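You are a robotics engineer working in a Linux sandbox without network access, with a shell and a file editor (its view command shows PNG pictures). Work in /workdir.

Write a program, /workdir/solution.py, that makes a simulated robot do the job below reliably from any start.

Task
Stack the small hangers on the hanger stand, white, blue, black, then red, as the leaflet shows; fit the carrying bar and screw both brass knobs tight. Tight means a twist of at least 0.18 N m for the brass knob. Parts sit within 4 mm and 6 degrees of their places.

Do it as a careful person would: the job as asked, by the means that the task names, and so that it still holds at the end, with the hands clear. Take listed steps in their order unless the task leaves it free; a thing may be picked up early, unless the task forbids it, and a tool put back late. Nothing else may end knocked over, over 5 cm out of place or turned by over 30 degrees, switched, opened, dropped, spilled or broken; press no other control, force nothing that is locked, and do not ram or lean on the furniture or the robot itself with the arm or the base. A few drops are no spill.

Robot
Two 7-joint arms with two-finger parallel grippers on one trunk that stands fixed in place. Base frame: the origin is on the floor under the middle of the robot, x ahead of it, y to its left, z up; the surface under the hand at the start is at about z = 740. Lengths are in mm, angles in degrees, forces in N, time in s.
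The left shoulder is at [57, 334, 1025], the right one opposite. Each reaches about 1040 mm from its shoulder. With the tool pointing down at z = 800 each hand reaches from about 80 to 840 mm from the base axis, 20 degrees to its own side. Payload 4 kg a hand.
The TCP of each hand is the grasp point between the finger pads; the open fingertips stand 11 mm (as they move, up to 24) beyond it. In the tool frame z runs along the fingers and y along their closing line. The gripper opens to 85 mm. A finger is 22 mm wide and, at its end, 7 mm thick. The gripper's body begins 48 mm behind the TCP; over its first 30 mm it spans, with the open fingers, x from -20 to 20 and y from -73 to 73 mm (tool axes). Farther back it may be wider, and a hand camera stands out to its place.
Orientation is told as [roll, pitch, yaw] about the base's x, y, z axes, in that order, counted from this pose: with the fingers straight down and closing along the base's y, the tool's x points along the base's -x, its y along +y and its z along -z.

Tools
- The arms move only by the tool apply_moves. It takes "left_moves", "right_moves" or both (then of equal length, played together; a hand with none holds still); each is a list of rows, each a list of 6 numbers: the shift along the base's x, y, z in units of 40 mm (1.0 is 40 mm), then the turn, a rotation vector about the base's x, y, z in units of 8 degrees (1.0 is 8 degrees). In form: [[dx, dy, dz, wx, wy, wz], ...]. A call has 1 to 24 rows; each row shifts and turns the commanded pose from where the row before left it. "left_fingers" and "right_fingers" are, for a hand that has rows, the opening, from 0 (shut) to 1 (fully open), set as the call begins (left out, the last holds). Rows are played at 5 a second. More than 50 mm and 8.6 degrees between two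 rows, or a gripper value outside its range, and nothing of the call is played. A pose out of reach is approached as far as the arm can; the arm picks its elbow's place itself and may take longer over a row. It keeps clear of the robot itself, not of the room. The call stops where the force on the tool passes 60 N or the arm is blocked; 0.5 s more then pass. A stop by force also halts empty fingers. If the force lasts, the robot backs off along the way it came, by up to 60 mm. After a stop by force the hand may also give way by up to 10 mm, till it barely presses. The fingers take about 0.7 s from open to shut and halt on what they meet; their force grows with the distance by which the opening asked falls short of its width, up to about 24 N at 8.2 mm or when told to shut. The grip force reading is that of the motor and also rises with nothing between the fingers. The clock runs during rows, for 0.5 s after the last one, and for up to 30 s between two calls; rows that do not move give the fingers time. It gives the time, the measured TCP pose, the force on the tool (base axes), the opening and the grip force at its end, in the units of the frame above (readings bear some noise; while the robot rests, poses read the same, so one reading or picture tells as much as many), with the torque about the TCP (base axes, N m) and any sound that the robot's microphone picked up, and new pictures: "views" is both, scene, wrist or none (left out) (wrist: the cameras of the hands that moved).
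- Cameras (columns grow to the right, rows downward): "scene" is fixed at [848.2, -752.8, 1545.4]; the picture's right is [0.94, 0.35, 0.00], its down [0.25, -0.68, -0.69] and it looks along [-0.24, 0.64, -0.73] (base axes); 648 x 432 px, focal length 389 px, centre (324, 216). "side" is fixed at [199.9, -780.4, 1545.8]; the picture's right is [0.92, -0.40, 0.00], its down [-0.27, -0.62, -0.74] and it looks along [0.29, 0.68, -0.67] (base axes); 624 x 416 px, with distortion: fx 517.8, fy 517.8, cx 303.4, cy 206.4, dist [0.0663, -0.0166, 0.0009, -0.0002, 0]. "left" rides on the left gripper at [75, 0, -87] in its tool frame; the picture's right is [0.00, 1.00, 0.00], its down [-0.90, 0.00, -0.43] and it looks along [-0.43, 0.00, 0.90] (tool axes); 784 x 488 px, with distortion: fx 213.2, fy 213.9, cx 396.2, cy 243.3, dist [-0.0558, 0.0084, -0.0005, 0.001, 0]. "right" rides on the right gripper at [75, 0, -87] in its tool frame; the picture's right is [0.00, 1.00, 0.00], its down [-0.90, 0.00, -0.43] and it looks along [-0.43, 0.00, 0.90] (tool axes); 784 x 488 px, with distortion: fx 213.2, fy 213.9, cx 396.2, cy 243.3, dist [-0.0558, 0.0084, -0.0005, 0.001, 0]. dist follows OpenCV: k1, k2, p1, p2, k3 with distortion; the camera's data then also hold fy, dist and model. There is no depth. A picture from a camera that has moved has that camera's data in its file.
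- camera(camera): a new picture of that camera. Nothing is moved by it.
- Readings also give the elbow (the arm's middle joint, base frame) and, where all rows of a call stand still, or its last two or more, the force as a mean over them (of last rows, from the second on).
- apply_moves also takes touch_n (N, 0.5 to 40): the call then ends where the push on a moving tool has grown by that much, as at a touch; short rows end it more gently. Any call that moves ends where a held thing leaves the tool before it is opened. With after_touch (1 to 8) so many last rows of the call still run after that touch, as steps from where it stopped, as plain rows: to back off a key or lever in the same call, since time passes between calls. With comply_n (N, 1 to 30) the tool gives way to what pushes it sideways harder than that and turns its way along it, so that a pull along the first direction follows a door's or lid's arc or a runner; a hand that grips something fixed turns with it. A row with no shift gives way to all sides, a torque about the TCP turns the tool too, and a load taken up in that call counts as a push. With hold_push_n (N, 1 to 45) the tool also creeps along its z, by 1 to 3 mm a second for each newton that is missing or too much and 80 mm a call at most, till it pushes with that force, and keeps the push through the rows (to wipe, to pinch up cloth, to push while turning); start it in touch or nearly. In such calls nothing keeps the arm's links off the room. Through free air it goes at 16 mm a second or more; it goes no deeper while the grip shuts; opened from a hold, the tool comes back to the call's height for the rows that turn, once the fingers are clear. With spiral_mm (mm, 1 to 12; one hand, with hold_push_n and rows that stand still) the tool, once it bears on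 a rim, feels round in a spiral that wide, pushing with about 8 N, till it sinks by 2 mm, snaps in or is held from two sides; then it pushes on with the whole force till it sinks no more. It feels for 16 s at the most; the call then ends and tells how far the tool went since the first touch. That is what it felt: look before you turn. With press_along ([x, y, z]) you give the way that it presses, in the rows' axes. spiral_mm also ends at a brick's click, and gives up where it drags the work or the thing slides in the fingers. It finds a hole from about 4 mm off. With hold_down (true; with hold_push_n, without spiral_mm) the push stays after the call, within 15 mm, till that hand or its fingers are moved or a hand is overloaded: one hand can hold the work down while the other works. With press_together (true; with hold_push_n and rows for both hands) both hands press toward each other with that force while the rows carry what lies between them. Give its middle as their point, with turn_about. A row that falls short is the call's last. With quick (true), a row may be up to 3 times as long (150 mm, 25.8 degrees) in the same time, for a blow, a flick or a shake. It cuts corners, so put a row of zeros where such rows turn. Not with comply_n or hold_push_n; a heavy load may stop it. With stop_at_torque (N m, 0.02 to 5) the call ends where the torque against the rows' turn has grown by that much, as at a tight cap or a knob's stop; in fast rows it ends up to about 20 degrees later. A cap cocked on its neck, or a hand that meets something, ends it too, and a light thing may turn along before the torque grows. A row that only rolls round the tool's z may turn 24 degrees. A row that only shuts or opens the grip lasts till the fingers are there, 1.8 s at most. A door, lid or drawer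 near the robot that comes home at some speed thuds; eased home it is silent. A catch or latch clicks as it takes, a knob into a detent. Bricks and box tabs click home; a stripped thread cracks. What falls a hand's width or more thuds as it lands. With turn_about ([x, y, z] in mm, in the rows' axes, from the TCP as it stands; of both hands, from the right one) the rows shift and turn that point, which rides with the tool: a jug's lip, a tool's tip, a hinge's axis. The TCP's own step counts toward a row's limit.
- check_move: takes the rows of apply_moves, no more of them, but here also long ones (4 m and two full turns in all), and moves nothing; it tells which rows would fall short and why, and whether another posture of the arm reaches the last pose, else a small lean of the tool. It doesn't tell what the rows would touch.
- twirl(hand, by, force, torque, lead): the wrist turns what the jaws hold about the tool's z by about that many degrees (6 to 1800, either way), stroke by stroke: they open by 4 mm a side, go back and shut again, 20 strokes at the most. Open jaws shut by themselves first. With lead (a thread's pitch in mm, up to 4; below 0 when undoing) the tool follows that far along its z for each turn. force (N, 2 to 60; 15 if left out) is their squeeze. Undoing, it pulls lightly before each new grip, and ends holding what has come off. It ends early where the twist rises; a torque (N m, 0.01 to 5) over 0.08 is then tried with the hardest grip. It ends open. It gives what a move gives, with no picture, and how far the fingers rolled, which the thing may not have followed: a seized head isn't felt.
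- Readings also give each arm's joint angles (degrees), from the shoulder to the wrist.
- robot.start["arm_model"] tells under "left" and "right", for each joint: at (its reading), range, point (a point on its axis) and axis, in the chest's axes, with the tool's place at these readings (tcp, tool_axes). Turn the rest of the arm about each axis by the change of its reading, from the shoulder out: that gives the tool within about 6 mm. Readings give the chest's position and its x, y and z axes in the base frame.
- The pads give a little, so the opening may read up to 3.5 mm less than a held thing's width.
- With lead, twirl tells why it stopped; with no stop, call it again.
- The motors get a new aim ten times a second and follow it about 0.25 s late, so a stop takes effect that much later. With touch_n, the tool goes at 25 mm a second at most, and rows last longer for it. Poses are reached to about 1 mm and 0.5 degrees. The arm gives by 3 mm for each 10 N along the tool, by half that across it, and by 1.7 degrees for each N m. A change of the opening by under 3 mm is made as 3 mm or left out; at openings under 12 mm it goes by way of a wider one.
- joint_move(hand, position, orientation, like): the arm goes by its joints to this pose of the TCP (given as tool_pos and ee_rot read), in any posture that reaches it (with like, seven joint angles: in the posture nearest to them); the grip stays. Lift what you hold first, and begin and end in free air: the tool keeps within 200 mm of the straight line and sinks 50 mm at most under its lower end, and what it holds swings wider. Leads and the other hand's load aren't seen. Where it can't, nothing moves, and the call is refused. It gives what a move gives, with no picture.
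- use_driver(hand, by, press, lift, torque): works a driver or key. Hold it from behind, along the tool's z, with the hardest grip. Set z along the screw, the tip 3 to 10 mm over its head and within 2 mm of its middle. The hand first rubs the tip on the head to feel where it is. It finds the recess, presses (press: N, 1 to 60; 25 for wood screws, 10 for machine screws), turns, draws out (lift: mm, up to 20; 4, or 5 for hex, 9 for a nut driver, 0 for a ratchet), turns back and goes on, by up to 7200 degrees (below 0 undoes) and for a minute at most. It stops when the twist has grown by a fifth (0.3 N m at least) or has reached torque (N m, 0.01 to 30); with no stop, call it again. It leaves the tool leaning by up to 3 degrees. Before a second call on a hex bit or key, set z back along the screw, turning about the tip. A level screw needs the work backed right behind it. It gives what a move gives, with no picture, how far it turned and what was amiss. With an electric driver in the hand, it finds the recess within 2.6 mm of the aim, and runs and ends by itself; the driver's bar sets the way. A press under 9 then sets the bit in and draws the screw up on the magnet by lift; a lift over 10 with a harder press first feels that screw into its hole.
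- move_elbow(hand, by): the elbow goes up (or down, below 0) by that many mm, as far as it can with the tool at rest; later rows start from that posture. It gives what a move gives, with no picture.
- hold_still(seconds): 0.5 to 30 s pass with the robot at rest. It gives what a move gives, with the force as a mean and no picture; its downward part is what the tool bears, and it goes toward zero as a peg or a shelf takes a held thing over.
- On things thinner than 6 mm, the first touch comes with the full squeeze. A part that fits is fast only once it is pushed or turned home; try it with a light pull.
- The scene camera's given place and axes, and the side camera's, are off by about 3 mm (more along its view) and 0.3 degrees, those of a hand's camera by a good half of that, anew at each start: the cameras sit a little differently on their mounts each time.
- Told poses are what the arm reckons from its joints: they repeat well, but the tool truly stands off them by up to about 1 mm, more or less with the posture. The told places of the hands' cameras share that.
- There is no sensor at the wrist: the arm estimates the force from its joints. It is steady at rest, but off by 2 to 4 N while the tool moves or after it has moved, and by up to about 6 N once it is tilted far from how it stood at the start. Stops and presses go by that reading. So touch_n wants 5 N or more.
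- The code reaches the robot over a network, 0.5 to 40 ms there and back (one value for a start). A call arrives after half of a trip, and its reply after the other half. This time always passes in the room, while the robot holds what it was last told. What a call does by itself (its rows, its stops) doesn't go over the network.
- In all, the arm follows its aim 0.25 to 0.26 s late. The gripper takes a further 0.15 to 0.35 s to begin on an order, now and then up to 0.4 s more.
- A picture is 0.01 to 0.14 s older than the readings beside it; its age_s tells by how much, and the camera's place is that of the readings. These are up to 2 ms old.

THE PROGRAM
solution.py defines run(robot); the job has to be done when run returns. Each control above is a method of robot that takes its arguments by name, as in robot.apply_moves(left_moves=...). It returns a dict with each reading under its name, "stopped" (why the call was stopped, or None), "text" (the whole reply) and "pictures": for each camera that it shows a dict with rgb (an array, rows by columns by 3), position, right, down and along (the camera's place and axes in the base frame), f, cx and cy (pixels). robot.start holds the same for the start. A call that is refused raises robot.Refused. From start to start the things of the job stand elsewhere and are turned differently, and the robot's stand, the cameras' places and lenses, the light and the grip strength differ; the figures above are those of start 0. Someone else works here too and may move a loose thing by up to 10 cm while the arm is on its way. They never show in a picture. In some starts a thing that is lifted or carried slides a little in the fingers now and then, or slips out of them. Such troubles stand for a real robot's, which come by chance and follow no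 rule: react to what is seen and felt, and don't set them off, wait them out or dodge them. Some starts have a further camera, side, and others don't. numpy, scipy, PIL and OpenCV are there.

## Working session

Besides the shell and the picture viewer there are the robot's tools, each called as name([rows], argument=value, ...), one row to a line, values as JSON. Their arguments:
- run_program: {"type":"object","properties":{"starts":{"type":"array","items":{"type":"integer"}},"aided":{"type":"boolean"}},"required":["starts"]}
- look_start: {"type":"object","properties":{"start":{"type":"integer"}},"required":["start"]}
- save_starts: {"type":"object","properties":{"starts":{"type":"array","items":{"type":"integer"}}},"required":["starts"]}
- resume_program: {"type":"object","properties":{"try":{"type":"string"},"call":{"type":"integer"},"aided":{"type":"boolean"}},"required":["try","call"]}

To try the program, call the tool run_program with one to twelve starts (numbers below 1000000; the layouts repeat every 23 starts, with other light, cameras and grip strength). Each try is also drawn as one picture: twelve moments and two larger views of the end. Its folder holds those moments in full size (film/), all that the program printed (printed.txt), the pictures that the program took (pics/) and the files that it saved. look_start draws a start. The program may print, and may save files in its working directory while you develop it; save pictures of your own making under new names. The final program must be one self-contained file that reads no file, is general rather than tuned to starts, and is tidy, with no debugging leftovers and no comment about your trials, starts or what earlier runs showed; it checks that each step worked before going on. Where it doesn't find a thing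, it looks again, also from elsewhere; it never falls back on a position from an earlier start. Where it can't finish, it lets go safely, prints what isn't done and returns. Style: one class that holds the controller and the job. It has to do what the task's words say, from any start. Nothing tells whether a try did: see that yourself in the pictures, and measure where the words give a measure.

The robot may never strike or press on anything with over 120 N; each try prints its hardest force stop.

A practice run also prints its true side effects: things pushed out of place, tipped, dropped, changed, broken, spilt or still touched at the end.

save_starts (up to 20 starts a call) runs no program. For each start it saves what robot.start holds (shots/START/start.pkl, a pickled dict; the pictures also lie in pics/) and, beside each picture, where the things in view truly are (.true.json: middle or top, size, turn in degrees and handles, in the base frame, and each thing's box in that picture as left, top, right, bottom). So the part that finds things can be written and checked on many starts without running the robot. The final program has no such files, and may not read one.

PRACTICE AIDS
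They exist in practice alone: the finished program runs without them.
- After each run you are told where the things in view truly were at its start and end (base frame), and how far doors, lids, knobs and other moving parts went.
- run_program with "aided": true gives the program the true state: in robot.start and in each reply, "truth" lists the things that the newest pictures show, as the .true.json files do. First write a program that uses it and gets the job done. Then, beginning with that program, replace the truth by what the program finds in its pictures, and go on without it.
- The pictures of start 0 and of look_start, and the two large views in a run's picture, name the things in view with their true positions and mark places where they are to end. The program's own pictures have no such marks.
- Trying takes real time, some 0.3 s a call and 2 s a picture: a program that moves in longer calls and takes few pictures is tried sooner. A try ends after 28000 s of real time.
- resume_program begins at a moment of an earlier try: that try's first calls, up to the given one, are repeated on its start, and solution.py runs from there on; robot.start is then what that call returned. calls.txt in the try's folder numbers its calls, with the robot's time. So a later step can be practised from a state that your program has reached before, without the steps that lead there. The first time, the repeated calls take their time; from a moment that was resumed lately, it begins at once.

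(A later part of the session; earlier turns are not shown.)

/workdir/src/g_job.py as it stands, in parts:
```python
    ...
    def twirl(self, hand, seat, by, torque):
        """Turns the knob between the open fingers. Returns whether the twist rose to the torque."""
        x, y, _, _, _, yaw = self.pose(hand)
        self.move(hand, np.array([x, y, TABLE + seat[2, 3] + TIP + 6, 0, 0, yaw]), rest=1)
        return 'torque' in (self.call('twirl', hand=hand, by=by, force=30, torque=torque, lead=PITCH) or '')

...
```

View /workdir/tmp/a.png

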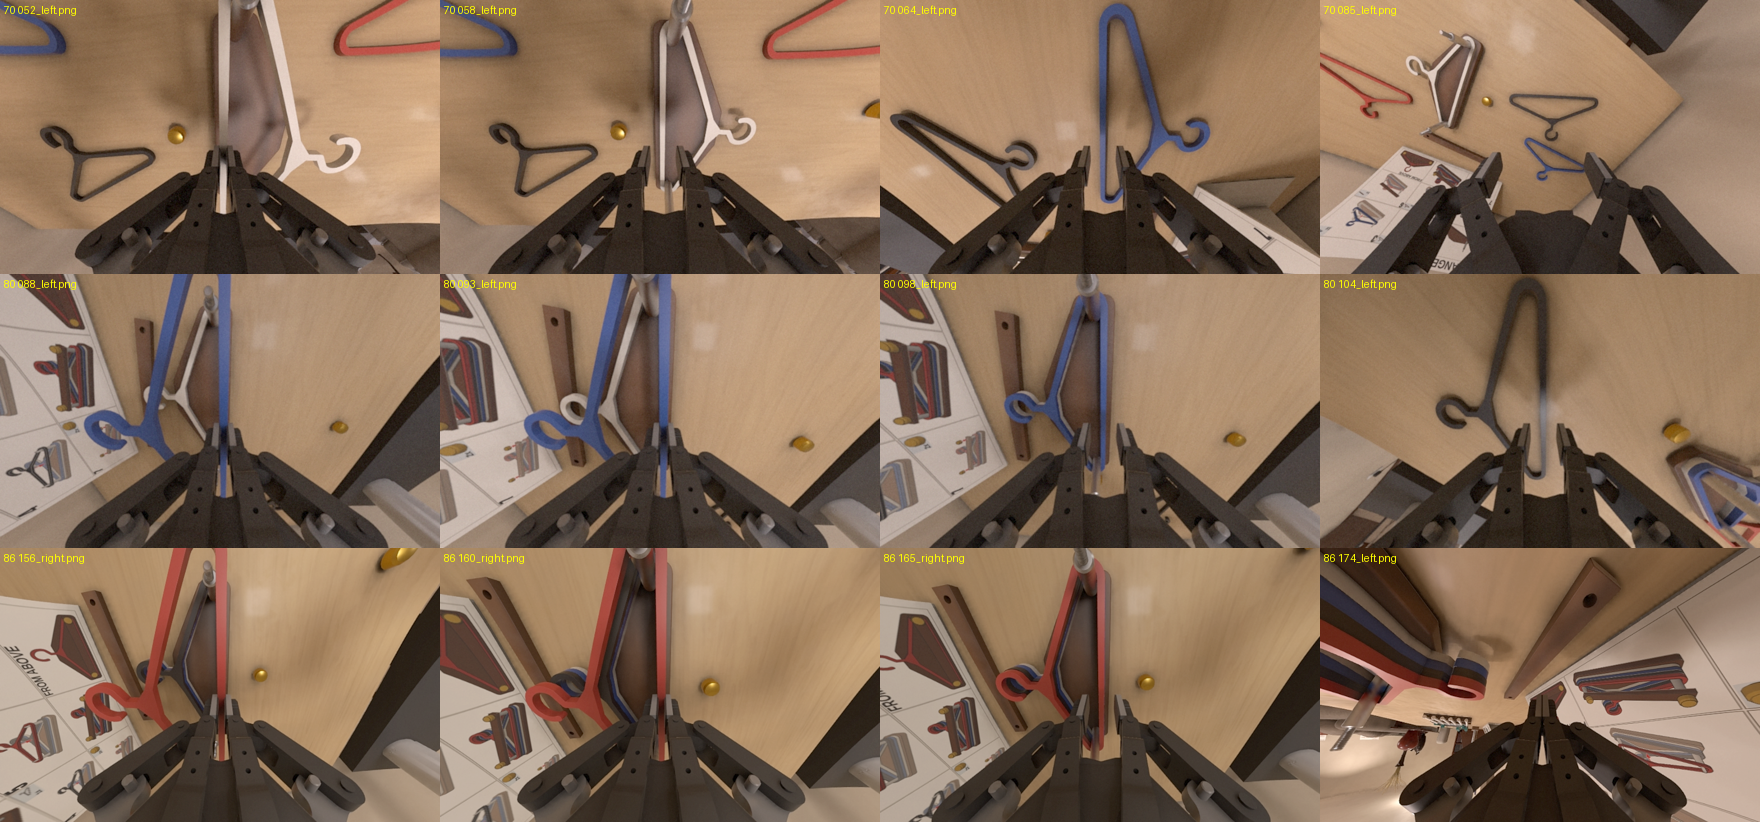

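View /workdir/runs/051_start86/film.png

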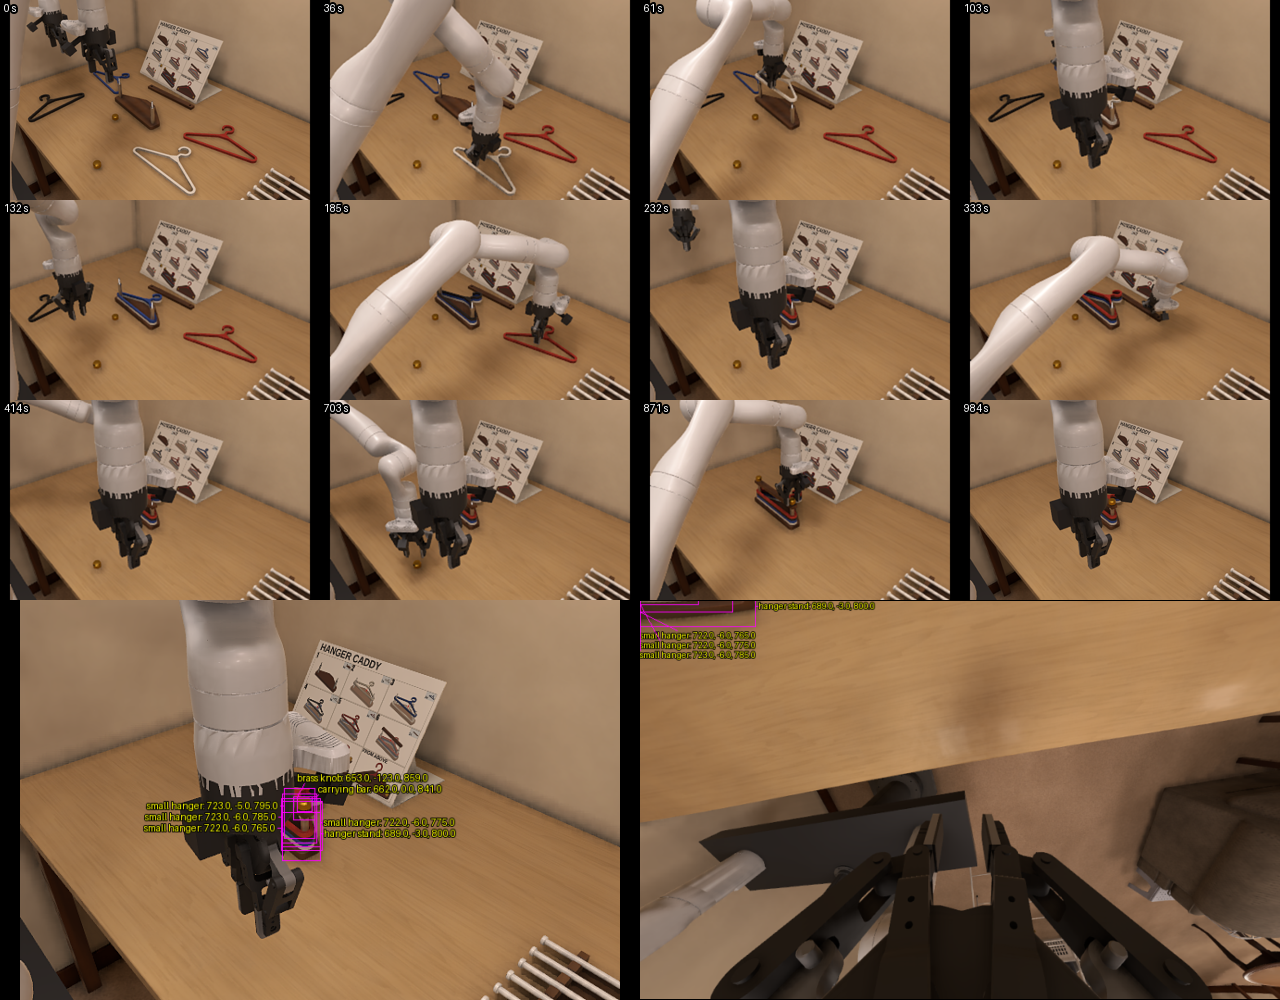

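run_program(starts=[81,82,83,84,85,87,88,89,90,91,92,109])

```text
start 81: the program ran to its end; ended at 871 s after 285 calls; force stops 0; side effects: none; picture: runs/052_start81/film.png
truly, at the start (base frame, mm): hanger stand middle [693.0, 30.0, 800.0], turned 88.0 degrees; small hanger middle [482.0, -228.0, 745.0], turned -6.0 degrees; small hanger middle [748.0, 355.0, 745.0], turned -90.0 degrees; small hanger middle [433.0, 393.0, 745.0], turned 89.0 degrees; small hanger middle [774.0, -304.0, 745.0], turned -73.0 degrees; carrying bar middle [813.0, 26.0, 746.0], turned -91.0 degrees; brass knob middle [563.0, 70.0, 751.0], turned 82.0 degrees; brass knob middle [556.0, -23.0, 751.0], turned 72.0 degrees
truly, at the end (base frame, mm): hanger stand middle [688.0, 28.0, 800.0], turned 83.0 degrees; small hanger middle [658.0, 33.0, 765.0], turned 82.0 degrees; small hanger middle [657.0, 33.0, 775.0], turned 83.0 degrees; small hanger middle [656.0, 31.0, 785.0], turned 83.0 degrees; small hanger middle [656.0, 33.0, 795.0], turned 83.0 degrees; carrying bar middle [716.0, 23.0, 841.0], turned -98.0 degrees; brass knob middle [731.0, 145.0, 859.0], turned 136.0 degrees; brass knob middle [701.0, -97.0, 859.0], turned 24.0 degrees; drying rod middle [544.0, -658.0, 763.0], turned -90.0 degrees
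All parts are seated and both knobs are tight.

start 82: the program ran to its end; ended at 1092 s after 267 calls; force stops 0; side effects: none; picture: runs/052_start82/film.png
truly, at the start (base frame, mm): hanger stand middle [611.0, 101.0, 800.0], turned -94.0 degrees; small hanger middle [454.0, -302.0, 745.0], turned 161.0 degrees; small hanger middle [746.0, 430.0, 745.0], turned -83.0 degrees; small hanger middle [463.0, 493.0, 745.0], turned 62.0 degrees; small hanger middle [734.0, -269.0, 745.0], turned -84.0 degrees; carrying bar middle [798.0, 93.0, 746.0], turned -99.0 degrees; brass knob middle [451.0, 22.0, 751.0], turned 175.0 degrees; brass knob middle [409.0, 206.0, 751.0], turned 34.0 degrees
truly, at the end (base frame, mm): hanger stand middle [610.0, 101.0, 800.0], turned -95.0 degrees; small hanger middle [643.0, 98.0, 765.0], turned -95.0 degrees; small hanger middle [643.0, 98.0, 775.0], turned -95.0 degrees; small hanger middle [643.0, 99.0, 785.0], turned -95.0 degrees; small hanger middle [643.0, 99.0, 795.0], turned -95.0 degrees; carrying bar middle [583.0, 103.0, 841.0], turned -95.0 degrees; brass knob middle [571.0, -18.0, 859.0], turned -47.0 degrees; brass knob middle [592.0, 225.0, 859.0], turned -131.0 degrees; drying rod middle [544.0, -608.0, 763.0], turned -90.0 degrees; drying rod middle [578.0, -608.0, 763.0], turned -90.0 degrees
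All parts are seated and both knobs are tight.

start 83: the program ran to its end; ended at 894 s after 260 calls; force stops 0; side effects: none; picture: runs/052_start83/film.png
truly, at the start (base frame, mm): hanger stand middle [604.0, 85.0, 800.0], turned -96.0 degrees; small hanger middle [467.0, -252.0, 745.0], turned 9.0 degrees; small hanger middle [730.0, 429.0, 745.0], turned -100.0 degrees; small hanger middle [435.0, 444.0, 745.0], turned 81.0 degrees; small hanger middle [736.0, -241.0, 745.0], turned -89.0 degrees; carrying bar middle [769.0, 105.0, 746.0], turned -88.0 degrees; brass knob middle [497.0, 89.0, 751.0], turned -115.0 degrees; brass knob middle [399.0, 88.0, 751.0], turned -141.0 degrees
truly, at the end (base frame, mm): hanger stand middle [604.0, 85.0, 800.0], turned -97.0 degrees; small hanger middle [637.0, 82.0, 765.0], turned -97.0 degrees; small hanger middle [636.0, 80.0, 775.0], turned -97.0 degrees; small hanger middle [634.0, 82.0, 785.0], turned -96.0 degrees; small hanger middle [635.0, 80.0, 795.0], turned -97.0 degrees; carrying bar middle [577.0, 87.0, 841.0], turned -97.0 degrees; brass knob middle [590.0, 209.0, 859.0], turned 88.0 degrees; brass knob middle [562.0, -33.0, 859.0], turned -22.0 degrees; drying rod middle [544.0, -608.0, 763.0], turned -90.0 degrees; drying rod middle [578.0, -608.0, 763.0], turned -90.0 degrees
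All parts are seated and both knobs are tight.

start 84: the program ran to its end; ended at 854 s after 278 calls; force stops 0; side effects: none; picture: runs/052_start84/film.png
truly, at the start (base frame, mm): hanger stand middle [577.0, 36.0, 800.0], turned 5.0 degrees; small hanger middle [530.0, -371.0, 745.0], turned 173.0 degrees; small hanger middle [794.0, 342.0, 745.0], turned -87.0 degrees; small hanger middle [530.0, 321.0, 745.0], turned -11.0 degrees; small hanger middle [794.0, -354.0, 745.0], turned -100.0 degrees; carrying bar middle [842.0, 16.0, 746.0], turned -69.0 degrees; brass knob middle [461.0, -101.0, 751.0], turned -112.0 degrees; brass knob middle [625.0, -176.0, 751.0], turned 85.0 degrees
truly, at the end (base frame, mm): hanger stand middle [548.0, 37.0, 800.0], turned -2.0 degrees; small hanger middle [550.0, 69.0, 765.0], turned -2.0 degrees; small hanger middle [549.0, 69.0, 775.0], turned -2.0 degrees; small hanger middle [548.0, 69.0, 785.0], turned -2.0 degrees; small hanger middle [548.0, 70.0, 795.0], turned -2.0 degrees; carrying bar middle [546.0, 10.0, 841.0], turned -2.0 degrees; brass knob middle [425.0, 13.0, 859.0], turned -112.0 degrees; brass knob middle [669.0, 4.0, 859.0], turned 171.0 degrees
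All parts are seated and both knobs are tight.

start 85: the program ran to its end; ended at 895 s after 246 calls; force stops 0; side effects: none; picture: runs/052_start85/film.png
truly, at the start (base frame, mm): hanger stand middle [610.0, -67.0, 800.0], turned -84.0 degrees; small hanger middle [544.0, -447.0, 745.0], turned -86.0 degrees; small hanger middle [736.0, 275.0, 745.0], turned -88.0 degrees; small hanger middle [437.0, 362.0, 745.0], turned -38.0 degrees; small hanger middle [753.0, -418.0, 745.0], turned -91.0 degrees; carrying bar middle [758.0, -68.0, 746.0], turned -93.0 degrees; brass knob middle [534.0, 141.0, 751.0], turned -27.0 degrees; brass knob middle [473.0, -38.0, 751.0], turned 66.0 degrees
truly, at the end (base frame, mm): hanger stand middle [610.0, -67.0, 800.0], turned -85.0 degrees; small hanger middle [643.0, -64.0, 765.0], turned -85.0 degrees; small hanger middle [643.0, -64.0, 775.0], turned -85.0 degrees; small hanger middle [643.0, -64.0, 785.0], turned -85.0 degrees; small hanger middle [643.0, -64.0, 795.0], turned -85.0 degrees; carrying bar middle [583.0, -70.0, 841.0], turned 95.0 degrees; brass knob middle [571.0, 52.0, 859.0], turned 84.0 degrees; brass knob middle [593.0, -191.0, 859.0], turned -150.0 degrees
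All parts are seated and both knobs are tight.

start 87: the program ran to its end; ended at 1453 s after 645 calls; force stops 0; side effects: none; picture: runs/052_start87/film.png
truly, at the start (base frame, mm): hanger stand middle [660.0, -54.0, 800.0], turned -91.0 degrees; small hanger middle [400.0, -339.0, 745.0], turned 159.0 degrees; small hanger middle [765.0, 269.0, 745.0], turned -105.0 degrees; small hanger middle [492.0, 290.0, 745.0], turned 67.0 degrees; small hanger middle [659.0, -397.0, 745.0], turned -91.0 degrees; carrying bar middle [784.0, -80.0, 746.0], turned -88.0 degrees; brass knob middle [570.0, -30.0, 751.0], turned 0.0 degrees; brass knob middle [529.0, -91.0, 751.0], turned -16.0 degrees
truly, at the end (base frame, mm): hanger stand middle [658.0, -51.0, 800.0], turned -91.0 degrees; small hanger middle [692.0, -51.0, 765.0], turned -91.0 degrees; small hanger middle [691.0, -52.0, 775.0], turned -90.0 degrees; small hanger middle [691.0, -51.0, 785.0], turned -91.0 degrees; small hanger middle [691.0, -51.0, 795.0], turned -91.0 degrees; carrying bar middle [631.0, -50.0, 841.0], turned -91.0 degrees; brass knob middle [632.0, 71.0, 859.0], turned -137.0 degrees; brass knob middle [628.0, -173.0, 859.0], turned 138.0 degrees
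At 320 s: the left arm stopped: stopped in row 7 (left hand): the held thing left the tool; the commanded pose is now the measured one.
At 747 s: the left arm stopped: stopped in row 6 (left hand): the held thing left the tool; the commanded pose is now the measured one.
At 851 s: the left arm stopped: stopped in row 7 (left hand): the held thing left the tool; the commanded pose is now the measured one.
At 954 s: the left arm stopped: stopped in row 7 (left hand): the held thing left the tool; the commanded pose is now the measured one.
All parts are seated and both knobs are tight.

start 88: the program ran to its end; ended at 974 s after 343 calls; force stops 0; side effects: none; picture: runs/052_start88/film.png
truly, at the start (base frame, mm): hanger stand middle [514.0, 9.0, 800.0], turned 165.0 degrees; small hanger middle [415.0, -324.0, 745.0], turned -108.0 degrees; small hanger middle [784.0, 391.0, 745.0], turned -103.0 degrees; small hanger middle [427.0, 302.0, 745.0], turned 126.0 degrees; small hanger middle [749.0, -355.0, 745.0], turned -86.0 degrees; carrying bar middle [739.0, 1.0, 746.0], turned -79.0 degrees; brass knob middle [532.0, -125.0, 751.0], turned 90.0 degrees; brass knob middle [602.0, -287.0, 751.0], turned 83.0 degrees
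truly, at the end (base frame, mm): hanger stand middle [514.0, 10.0, 800.0], turned 165.0 degrees; small hanger middle [506.0, -21.0, 765.0], turned 165.0 degrees; small hanger middle [507.0, -22.0, 775.0], turned 165.0 degrees; small hanger middle [505.0, -21.0, 785.0], turned 165.0 degrees; small hanger middle [505.0, -22.0, 795.0], turned 166.0 degrees; carrying bar middle [521.0, 36.0, 841.0], turned 165.0 degrees; brass knob middle [403.0, 68.0, 859.0], turned 139.0 degrees; brass knob middle [639.0, 6.0, 859.0], turned 147.0 degrees
At 228 s: the right arm stopped: stopped in row 4 (right hand): the held thing left the tool; the commanded pose is now the measured one.
All parts are seated and both knobs are tight.

start 89: the program ran to its end; ended at 2176 s after 694 calls; force stops 1, the hardest at 73 N; side effects: none; picture: runs/052_start89/film.png
truly, at the start (base frame, mm): hanger stand middle [619.0, 48.0, 800.0], turned -90.0 degrees; small hanger middle [423.0, -174.0, 745.0], turned 80.0 degrees; small hanger middle [731.0, 355.0, 745.0], turned -87.0 degrees; small hanger middle [382.0, 345.0, 745.0], turned 83.0 degrees; small hanger middle [659.0, -347.0, 745.0], turned -107.0 degrees; carrying bar middle [759.0, -8.0, 746.0], turned -76.0 degrees; brass knob middle [497.0, 28.0, 751.0], turned 128.0 degrees; brass knob middle [491.0, 122.0, 751.0], turned 173.0 degrees
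truly, at the end (base frame, mm): hanger stand middle [605.0, 46.0, 800.0], turned -80.0 degrees; small hanger middle [636.0, 50.0, 765.0], turned -80.0 degrees; small hanger middle [637.0, 52.0, 775.0], turned -80.0 degrees; small hanger middle [638.0, 52.0, 785.0], turned -80.0 degrees; small hanger middle [638.0, 52.0, 795.0], turned -80.0 degrees; carrying bar middle [578.0, 40.0, 841.0], turned -80.0 degrees; brass knob middle [598.0, -79.0, 859.0], turned -96.0 degrees; brass knob middle [556.0, 161.0, 859.0], turned -82.0 degrees; drying rod middle [544.0, -658.0, 763.0], turned -90.0 degrees
At 713 s: the first knob does not get tight.
At 1203 s: the first knob does not get tight.
All parts are seated and both knobs are tight.

start 90: the program ran to its end; ended at 904 s after 259 calls; force stops 0; side effects: none; picture: runs/052_start90/film.png
truly, at the start (base frame, mm): hanger stand middle [688.0, -23.0, 800.0], turned -93.0 degrees; small hanger middle [500.0, -350.0, 745.0], turned 137.0 degrees; small hanger middle [794.0, 310.0, 745.0], turned -90.0 degrees; small hanger middle [533.0, 305.0, 745.0], turned -43.0 degrees; small hanger middle [768.0, -336.0, 745.0], turned -85.0 degrees; carrying bar middle [813.0, 0.0, 746.0], turned -101.0 degrees; brass knob middle [577.0, 84.0, 751.0], turned -113.0 degrees; brass knob middle [561.0, -54.0, 751.0], turned -175.0 degrees
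truly, at the end (base frame, mm): hanger stand middle [687.0, -23.0, 800.0], turned -93.0 degrees; small hanger middle [720.0, -25.0, 765.0], turned -93.0 degrees; small hanger middle [721.0, -26.0, 775.0], turned -93.0 degrees; small hanger middle [719.0, -28.0, 785.0], turned -94.0 degrees; small hanger middle [719.0, -25.0, 795.0], turned -93.0 degrees; carrying bar middle [660.0, -23.0, 841.0], turned -93.0 degrees; brass knob middle [667.0, 100.0, 859.0], turned -176.0 degrees; brass knob middle [652.0, -144.0, 859.0], turned -22.0 degrees
All parts are seated and both knobs are tight.

start 91: the program ran to its end; ended at 823 s after 251 calls; force stops 0; side effects: none; picture: runs/052_start91/film.png
truly, at the start (base frame, mm): hanger stand middle [551.0, -27.0, 800.0], turned -173.0 degrees; small hanger middle [462.0, -201.0, 745.0], turned 1.0 degrees; small hanger middle [750.0, 358.0, 745.0], turned -89.0 degrees; small hanger middle [473.0, 375.0, 745.0], turned 9.0 degrees; small hanger middle [774.0, -278.0, 745.0], turned -86.0 degrees; carrying bar middle [784.0, 30.0, 746.0], turned -104.0 degrees; brass knob middle [492.0, 90.0, 751.0], turned -83.0 degrees; brass knob middle [545.0, 84.0, 751.0], turned -142.0 degrees
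truly, at the end (base frame, mm): hanger stand middle [551.0, -27.0, 800.0], turned -173.0 degrees; small hanger middle [556.0, -59.0, 765.0], turned -173.0 degrees; small hanger middle [554.0, -60.0, 775.0], turned -173.0 degrees; small hanger middle [553.0, -58.0, 785.0], turned -174.0 degrees; small hanger middle [555.0, -58.0, 795.0], turned -173.0 degrees; carrying bar middle [548.0, 2.0, 841.0], turned -173.0 degrees; brass knob middle [668.0, 15.0, 859.0], turned -58.0 degrees; brass knob middle [426.0, -14.0, 859.0], turned 65.0 degrees; drying rod middle [544.0, -658.0, 763.0], turned -90.0 degrees
All parts are seated and both knobs are tight.

start 92: the program ran to its end; ended at 808 s after 256 calls; force stops 0; side effects: none; picture: runs/052_start92/film.png
truly, at the start (base frame, mm): hanger stand middle [556.0, 94.0, 800.0], turned -168.0 degrees; small hanger middle [435.0, -263.0, 745.0], turned -65.0 degrees; small hanger middle [751.0, 359.0, 745.0], turned -90.0 degrees; small hanger middle [522.0, 364.0, 745.0], turned -87.0 degrees; small hanger middle [696.0, -328.0, 745.0], turned -97.0 degrees; carrying bar middle [790.0, -24.0, 746.0], turned -90.0 degrees; brass knob middle [362.0, 210.0, 751.0], turned -121.0 degrees; brass knob middle [512.0, -52.0, 751.0], turned 39.0 degrees
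truly, at the end (base frame, mm): hanger stand middle [557.0, 94.0, 800.0], turned -168.0 degrees; small hanger middle [564.0, 63.0, 765.0], turned -168.0 degrees; small hanger middle [562.0, 63.0, 775.0], turned -168.0 degrees; small hanger middle [563.0, 63.0, 785.0], turned -168.0 degrees; small hanger middle [563.0, 63.0, 795.0], turned -168.0 degrees; carrying bar middle [552.0, 121.0, 841.0], turned -168.0 degrees; brass knob middle [670.0, 148.0, 859.0], turned 33.0 degrees; brass knob middle [431.0, 96.0, 859.0], turned 159.0 degrees; drying rod middle [544.0, -658.0, 763.0], turned -90.0 degrees
All parts are seated and both knobs are tight.

start 109: the program ran to its end; ended at 1526 s after 640 calls; force stops 0; side effects: none; picture: runs/052_start109/film.png
truly, at the start (base frame, mm): hanger stand middle [690.0, -4.0, 800.0], turned -94.0 degrees; small hanger middle [579.0, -319.0, 745.0], turned -88.0 degrees; small hanger middle [778.0, 313.0, 745.0], turned -98.0 degrees; small hanger middle [426.0, 332.0, 745.0], turned 7.0 degrees; small hanger middle [801.0, -365.0, 745.0], turned -72.0 degrees; carrying bar middle [857.0, -14.0, 746.0], turned -87.0 degrees; brass knob middle [569.0, 21.0, 751.0], turned -39.0 degrees; brass knob middle [368.0, -162.0, 751.0], turned 38.0 degrees
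truly, at the end (base frame, mm): hanger stand middle [683.0, -11.0, 800.0], turned -98.0 degrees; small hanger middle [715.0, -15.0, 765.0], turned -98.0 degrees; small hanger middle [714.0, -17.0, 775.0], turned -98.0 degrees; small hanger middle [713.0, -16.0, 785.0], turned -98.0 degrees; small hanger middle [716.0, -16.0, 795.0], turned -98.0 degrees; carrying bar middle [656.0, -7.0, 841.0], turned -98.0 degrees; brass knob middle [672.0, 114.0, 859.0], turned -30.0 degrees; brass knob middle [639.0, -128.0, 859.0], turned 92.0 degrees
At 254 s: the bar is not where it was.
At 814 s: the left arm stopped: stopped in row 7 (left hand): the held thing left the tool; the commanded pose is now the measured one.
At 974 s: the right arm stopped: stopped in row 7 (right hand): the held thing left the tool; the commanded pose is now the measured one.
At 1084 s: the right arm stopped: stopped in row 5 (right hand): the held thing left the tool; the commanded pose is now the measured one.
All parts are seated and both knobs are tight.
```

```bash
cd /workdir; cmp solution.py solution_051.py && echo same; cat runs/052_start89/printed.txt; awk '/twirl/{printf "%s:%.0f(%.0f) ",$1,$2,$2-p} {p=$2}' runs/052_start89/calls.txt; echo; grep -v -E "^[0-9]+ [0-9.]+ s [a-z_]+$" runs/052_start89/calls.txt | head; for s in 81 82 83 84 85 87 88 89 90 91 92 109; do echo -n "$s:$(grep -c twirl runs/052_start$s/calls.txt) "; done
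```

```text
same
At 713 s: the first knob does not get tight.
At 1203 s: the first knob does not get tight.
All parts are seated and both knobs are tight.
193:362(51) 195:423(60) 197:484(60) 199:549(65) 201:569(19) 203:572(2) 205:575(2) 207:578(2) 209:581(2) 211:584(2) 213:586(2) 215:589(2) 217:592(2) 219:595(2) 221:598(2) 223:601(2) 225:604(2) 227:607(2) 229:610(2) 231:613(2) 233:616(2) 235:618(2) 237:621(2) 239:624(2) 241:627(2) 243:630(2) 245:633(2) 247:636(2) 249:639(2) 251:642(2) 253:644(2) 255:647(2) 257:650(2) 259:653(2) 261:656(2) 263:659(2) 265:662(2) 267:665(2) 269:668(2) 271:671(2) 273:674(2) 275:676(2) 277:679(2) 279:682(2) 281:685(2) 283:688(2) 285:691(2) 287:694(2) 289:697(2) 291:700(2) 293:703(2) 295:706(2) 297:708(2) 299:711(2) 345:840(54) 347:909(68) 349:920(9) 351:923(3) 353:926(2) 355:929(2) 357:932(2) 359:935(2) 361:938(2) 363:941(2) 365:944(2) 367:947(2) 369:950(2) 371:952(2) 373:955(2) 375:958(2) 377:961(2) 379:964(2) 381:967(2) 383:970(2) 385:973(2) 387:976(2) 389:978(2) 391:982(2) 393:984(2) 395:987(2) 397:990(2) 399:993(2) 401:996(2) 403:999(2) 405:1002(2) 407:1005(2) 409:1008(2) 411:1010(2) 413:1013(2) 415:1016(2) 417:1019(2) 419:1023(2) 421:1026(2) 423:1029(2) 425:1032(2) 427:1035(2) 429:1038(2) 431:1041(2) 433:1044(2) 435:1047(2) 437:1050(2) 439:1053(2) 441:1056(2) 443:1058(2) 445:1061(2) 447:1064(2) 449:1067(2) 451:1070(2) 453:1073(2) 455:1076(2) 457:1079(2) 459:1082(2) 461:1085(2) 463:1088(2) 465:1090(2) 467:1093(2) 469:1096(2) 471:1099(2) 473:1102(2) 475:1105(2) 477:1108(2) 479:1111(2) 481:1114(2) 483:1117(2) 485:1120(2) 487:1122(2) 489:1125(2) 491:1128(2) 493:1131(2) 495:1134(2) 497:1137(2) 499:1140(2) 501:1143(2) 503:1146(2) 505:1148(2) 507:1151(2) 509:1154(2) 511:1157(2) 513:1160(2) 515:1163(2) 517:1166(2) 519:1169(2) 521:1172(2) 523:1175(2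) 525:1178(2) 527:1180(2) 529:1183(2) 531:1186(2) 533:1189(2) 535:1192(2) 537:1195(2) 539:1198(2) 541:1201(2) 588:1339(59) 590:1408(68) 592:1482(73) 594:1542(60) 596:1598(55) 598:1652(53) 600:1689(36) 602:1728(38) 604:1741(12) 671:1900(62) 673:1962(61) 675:2024(62) 677:2064(39) 679:2100(35) 681:2150(49) 683:2164(14) 
81:12 82:16 83:14 84:12 85:13 87:12 88:12 89:169 90:13 91:12 92:12 109:13 
```

View /workdir/runs/052_start89/film.png

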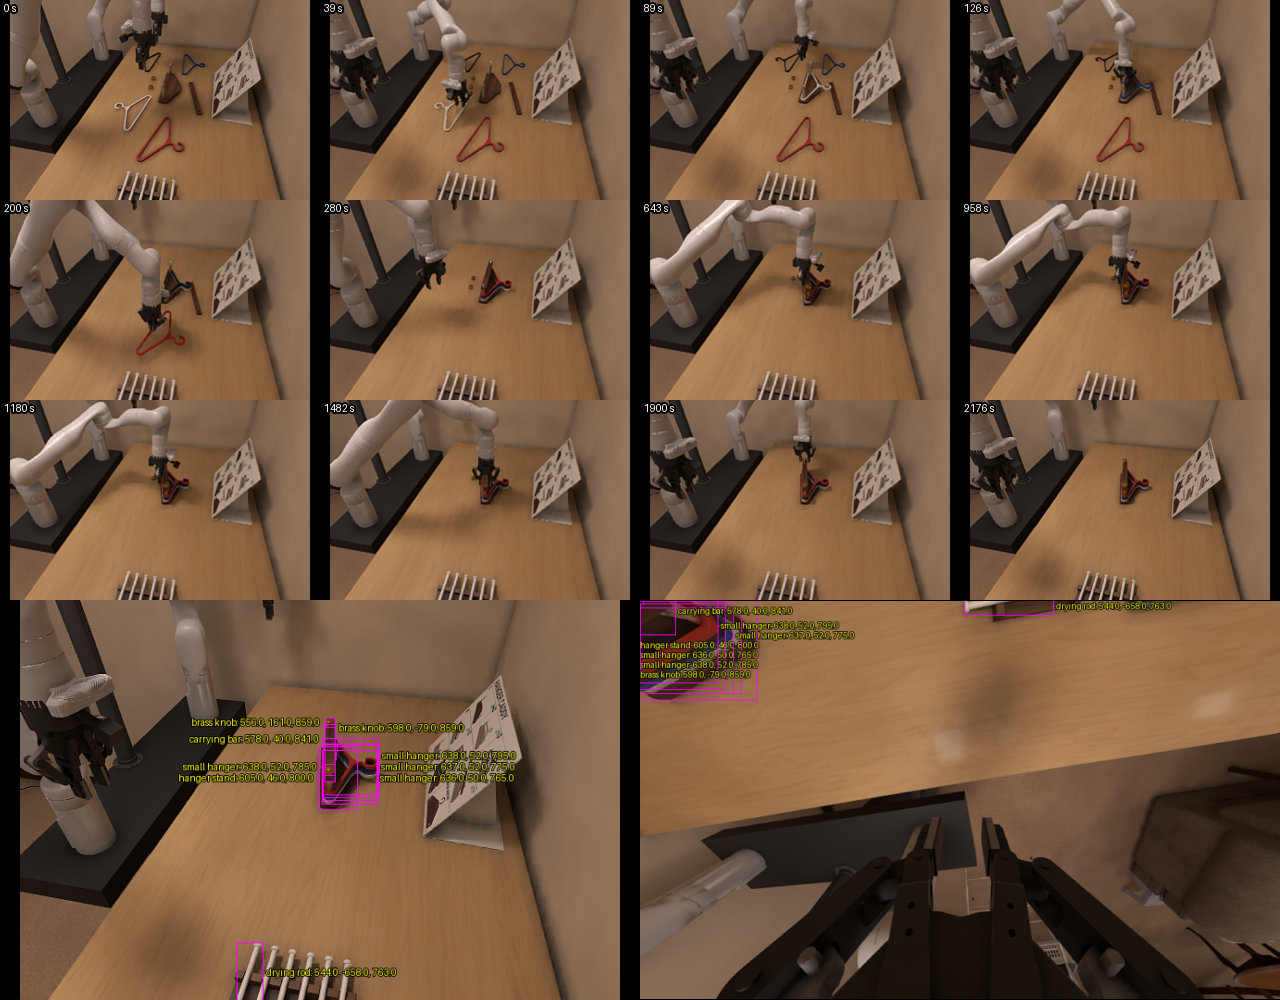

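```bash
cd /workdir; cat > solution.py <<'E'
def run(robot):
    def show(r):
        h='right'
        print(r['stopped'], r.get('fingers rolled'), r[h+'_tool_pos'], r[h+'_ee_rot'], r[h+'_finger_gap'], r[h+'_force'], r[h+'_joint angles'], r[h+'_elbow'])
    show(robot.start)
    show(robot.twirl(hand='right',by=360,force=30,torque=.33,lead=1.25))
    show(robot.move_elbow(hand='right',by=150))
    show(robot.twirl(hand='right',by=360,force=30,torque=.33,lead=1.25))
    show(robot.twirl(hand='right',by=90,force=30,torque=.19,lead=1.25))
E
```

```text
(no output)
```

resume_program(try="052_start89", call=201)

```text
start 89: the program ran to its end; ended at 578 s after 4 calls; force stops 0; side effects: none; picture: runs/053_start89/film.png
truly, at the start (base frame, mm): hanger stand middle [619.0, 48.0, 800.0], turned -90.0 degrees; small hanger middle [423.0, -174.0, 745.0], turned 80.0 degrees; small hanger middle [731.0, 355.0, 745.0], turned -87.0 degrees; small hanger middle [382.0, 345.0, 745.0], turned 83.0 degrees; small hanger middle [659.0, -347.0, 745.0], turned -107.0 degrees; carrying bar middle [759.0, -8.0, 746.0], turned -76.0 degrees; brass knob middle [497.0, 28.0, 751.0], turned 128.0 degrees; brass knob middle [491.0, 122.0, 751.0], turned 173.0 degrees
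truly, at the end (base frame, mm): hanger stand middle [620.0, 39.0, 800.0], turned -77.0 degrees; small hanger middle [650.0, 45.0, 765.0], turned -77.0 degrees; small hanger middle [652.0, 46.0, 775.0], turned -77.0 degrees; small hanger middle [651.0, 46.0, 785.0], turned -77.0 degrees; small hanger middle [650.0, 47.0, 795.0], turned -77.0 degrees; carrying bar middle [594.0, 32.0, 841.0], turned -77.0 degrees; brass knob middle [620.0, -86.0, 859.0], turned -84.0 degrees; brass knob middle [491.0, 122.0, 751.0], turned 173.0 degrees; leaflet middle [957.0, 49.0, 873.0], turned -93.0 degrees
the grip shut on nothing 0.0 [594.2, -78.8, 882.1] [-0.1, 0.7, 168.1] 0.0 [-0.4, -3.2, 2.8] [56.4, 65.4, 81.3, 70.3, -64.1, 89.9, 0.2] [282.0, -14.8, 1194.0]
the jaws are shut, and hold nothing 0.0 [594.2, -78.8, 882.1] [-0.1, 0.7, 168.1] 0.0 [-0.5, -3.2, 2.8] [56.4, 65.4, 81.3, 70.3, -64.1, 89.9, 0.2] [282.0, -14.8, 1194.0]
None None [594.4, -79.3, 882.4] [-0.1, 0.8, 168.1] 0.0 [0.5, -2.1, 0.8] [29.9, 45.4, 9.3, 69.0, -6.9, 65.5, -32.4] [322.9, -184.9, 1319.9]
the jaws are shut, and hold nothing 0.0 [594.2, -79.2, 882.1] [0.0, 0.7, 168.1] 0.0 [0.5, -2.2, 0.7] [29.9, 45.4, 9.4, 69.0, -6.9, 65.5, -32.4] [322.9, -185.2, 1318.9]
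the jaws are shut, and hold nothing 0.0 [594.2, -79.2, 882.1] [0.0, 0.7, 168.1] 0.0 [0.4, -2.3, 0.7] [29.9, 45.4, 9.4, 69.0, -6.9, 65.5, -32.4] [322.9, -185.2, 1318.9]
```

```bash
cd /workdir; cp solution_051.py solution.py; cmp solution.py runs/052_start89/solution.py && echo restored
```

```text
restored
```

```bash
cd /workdir; cmp solution.py solution_051.py && echo "solution.py is the tested version"; wc -l solution.py
```

```text
solution.py is the tested version
1525 solution.py
```

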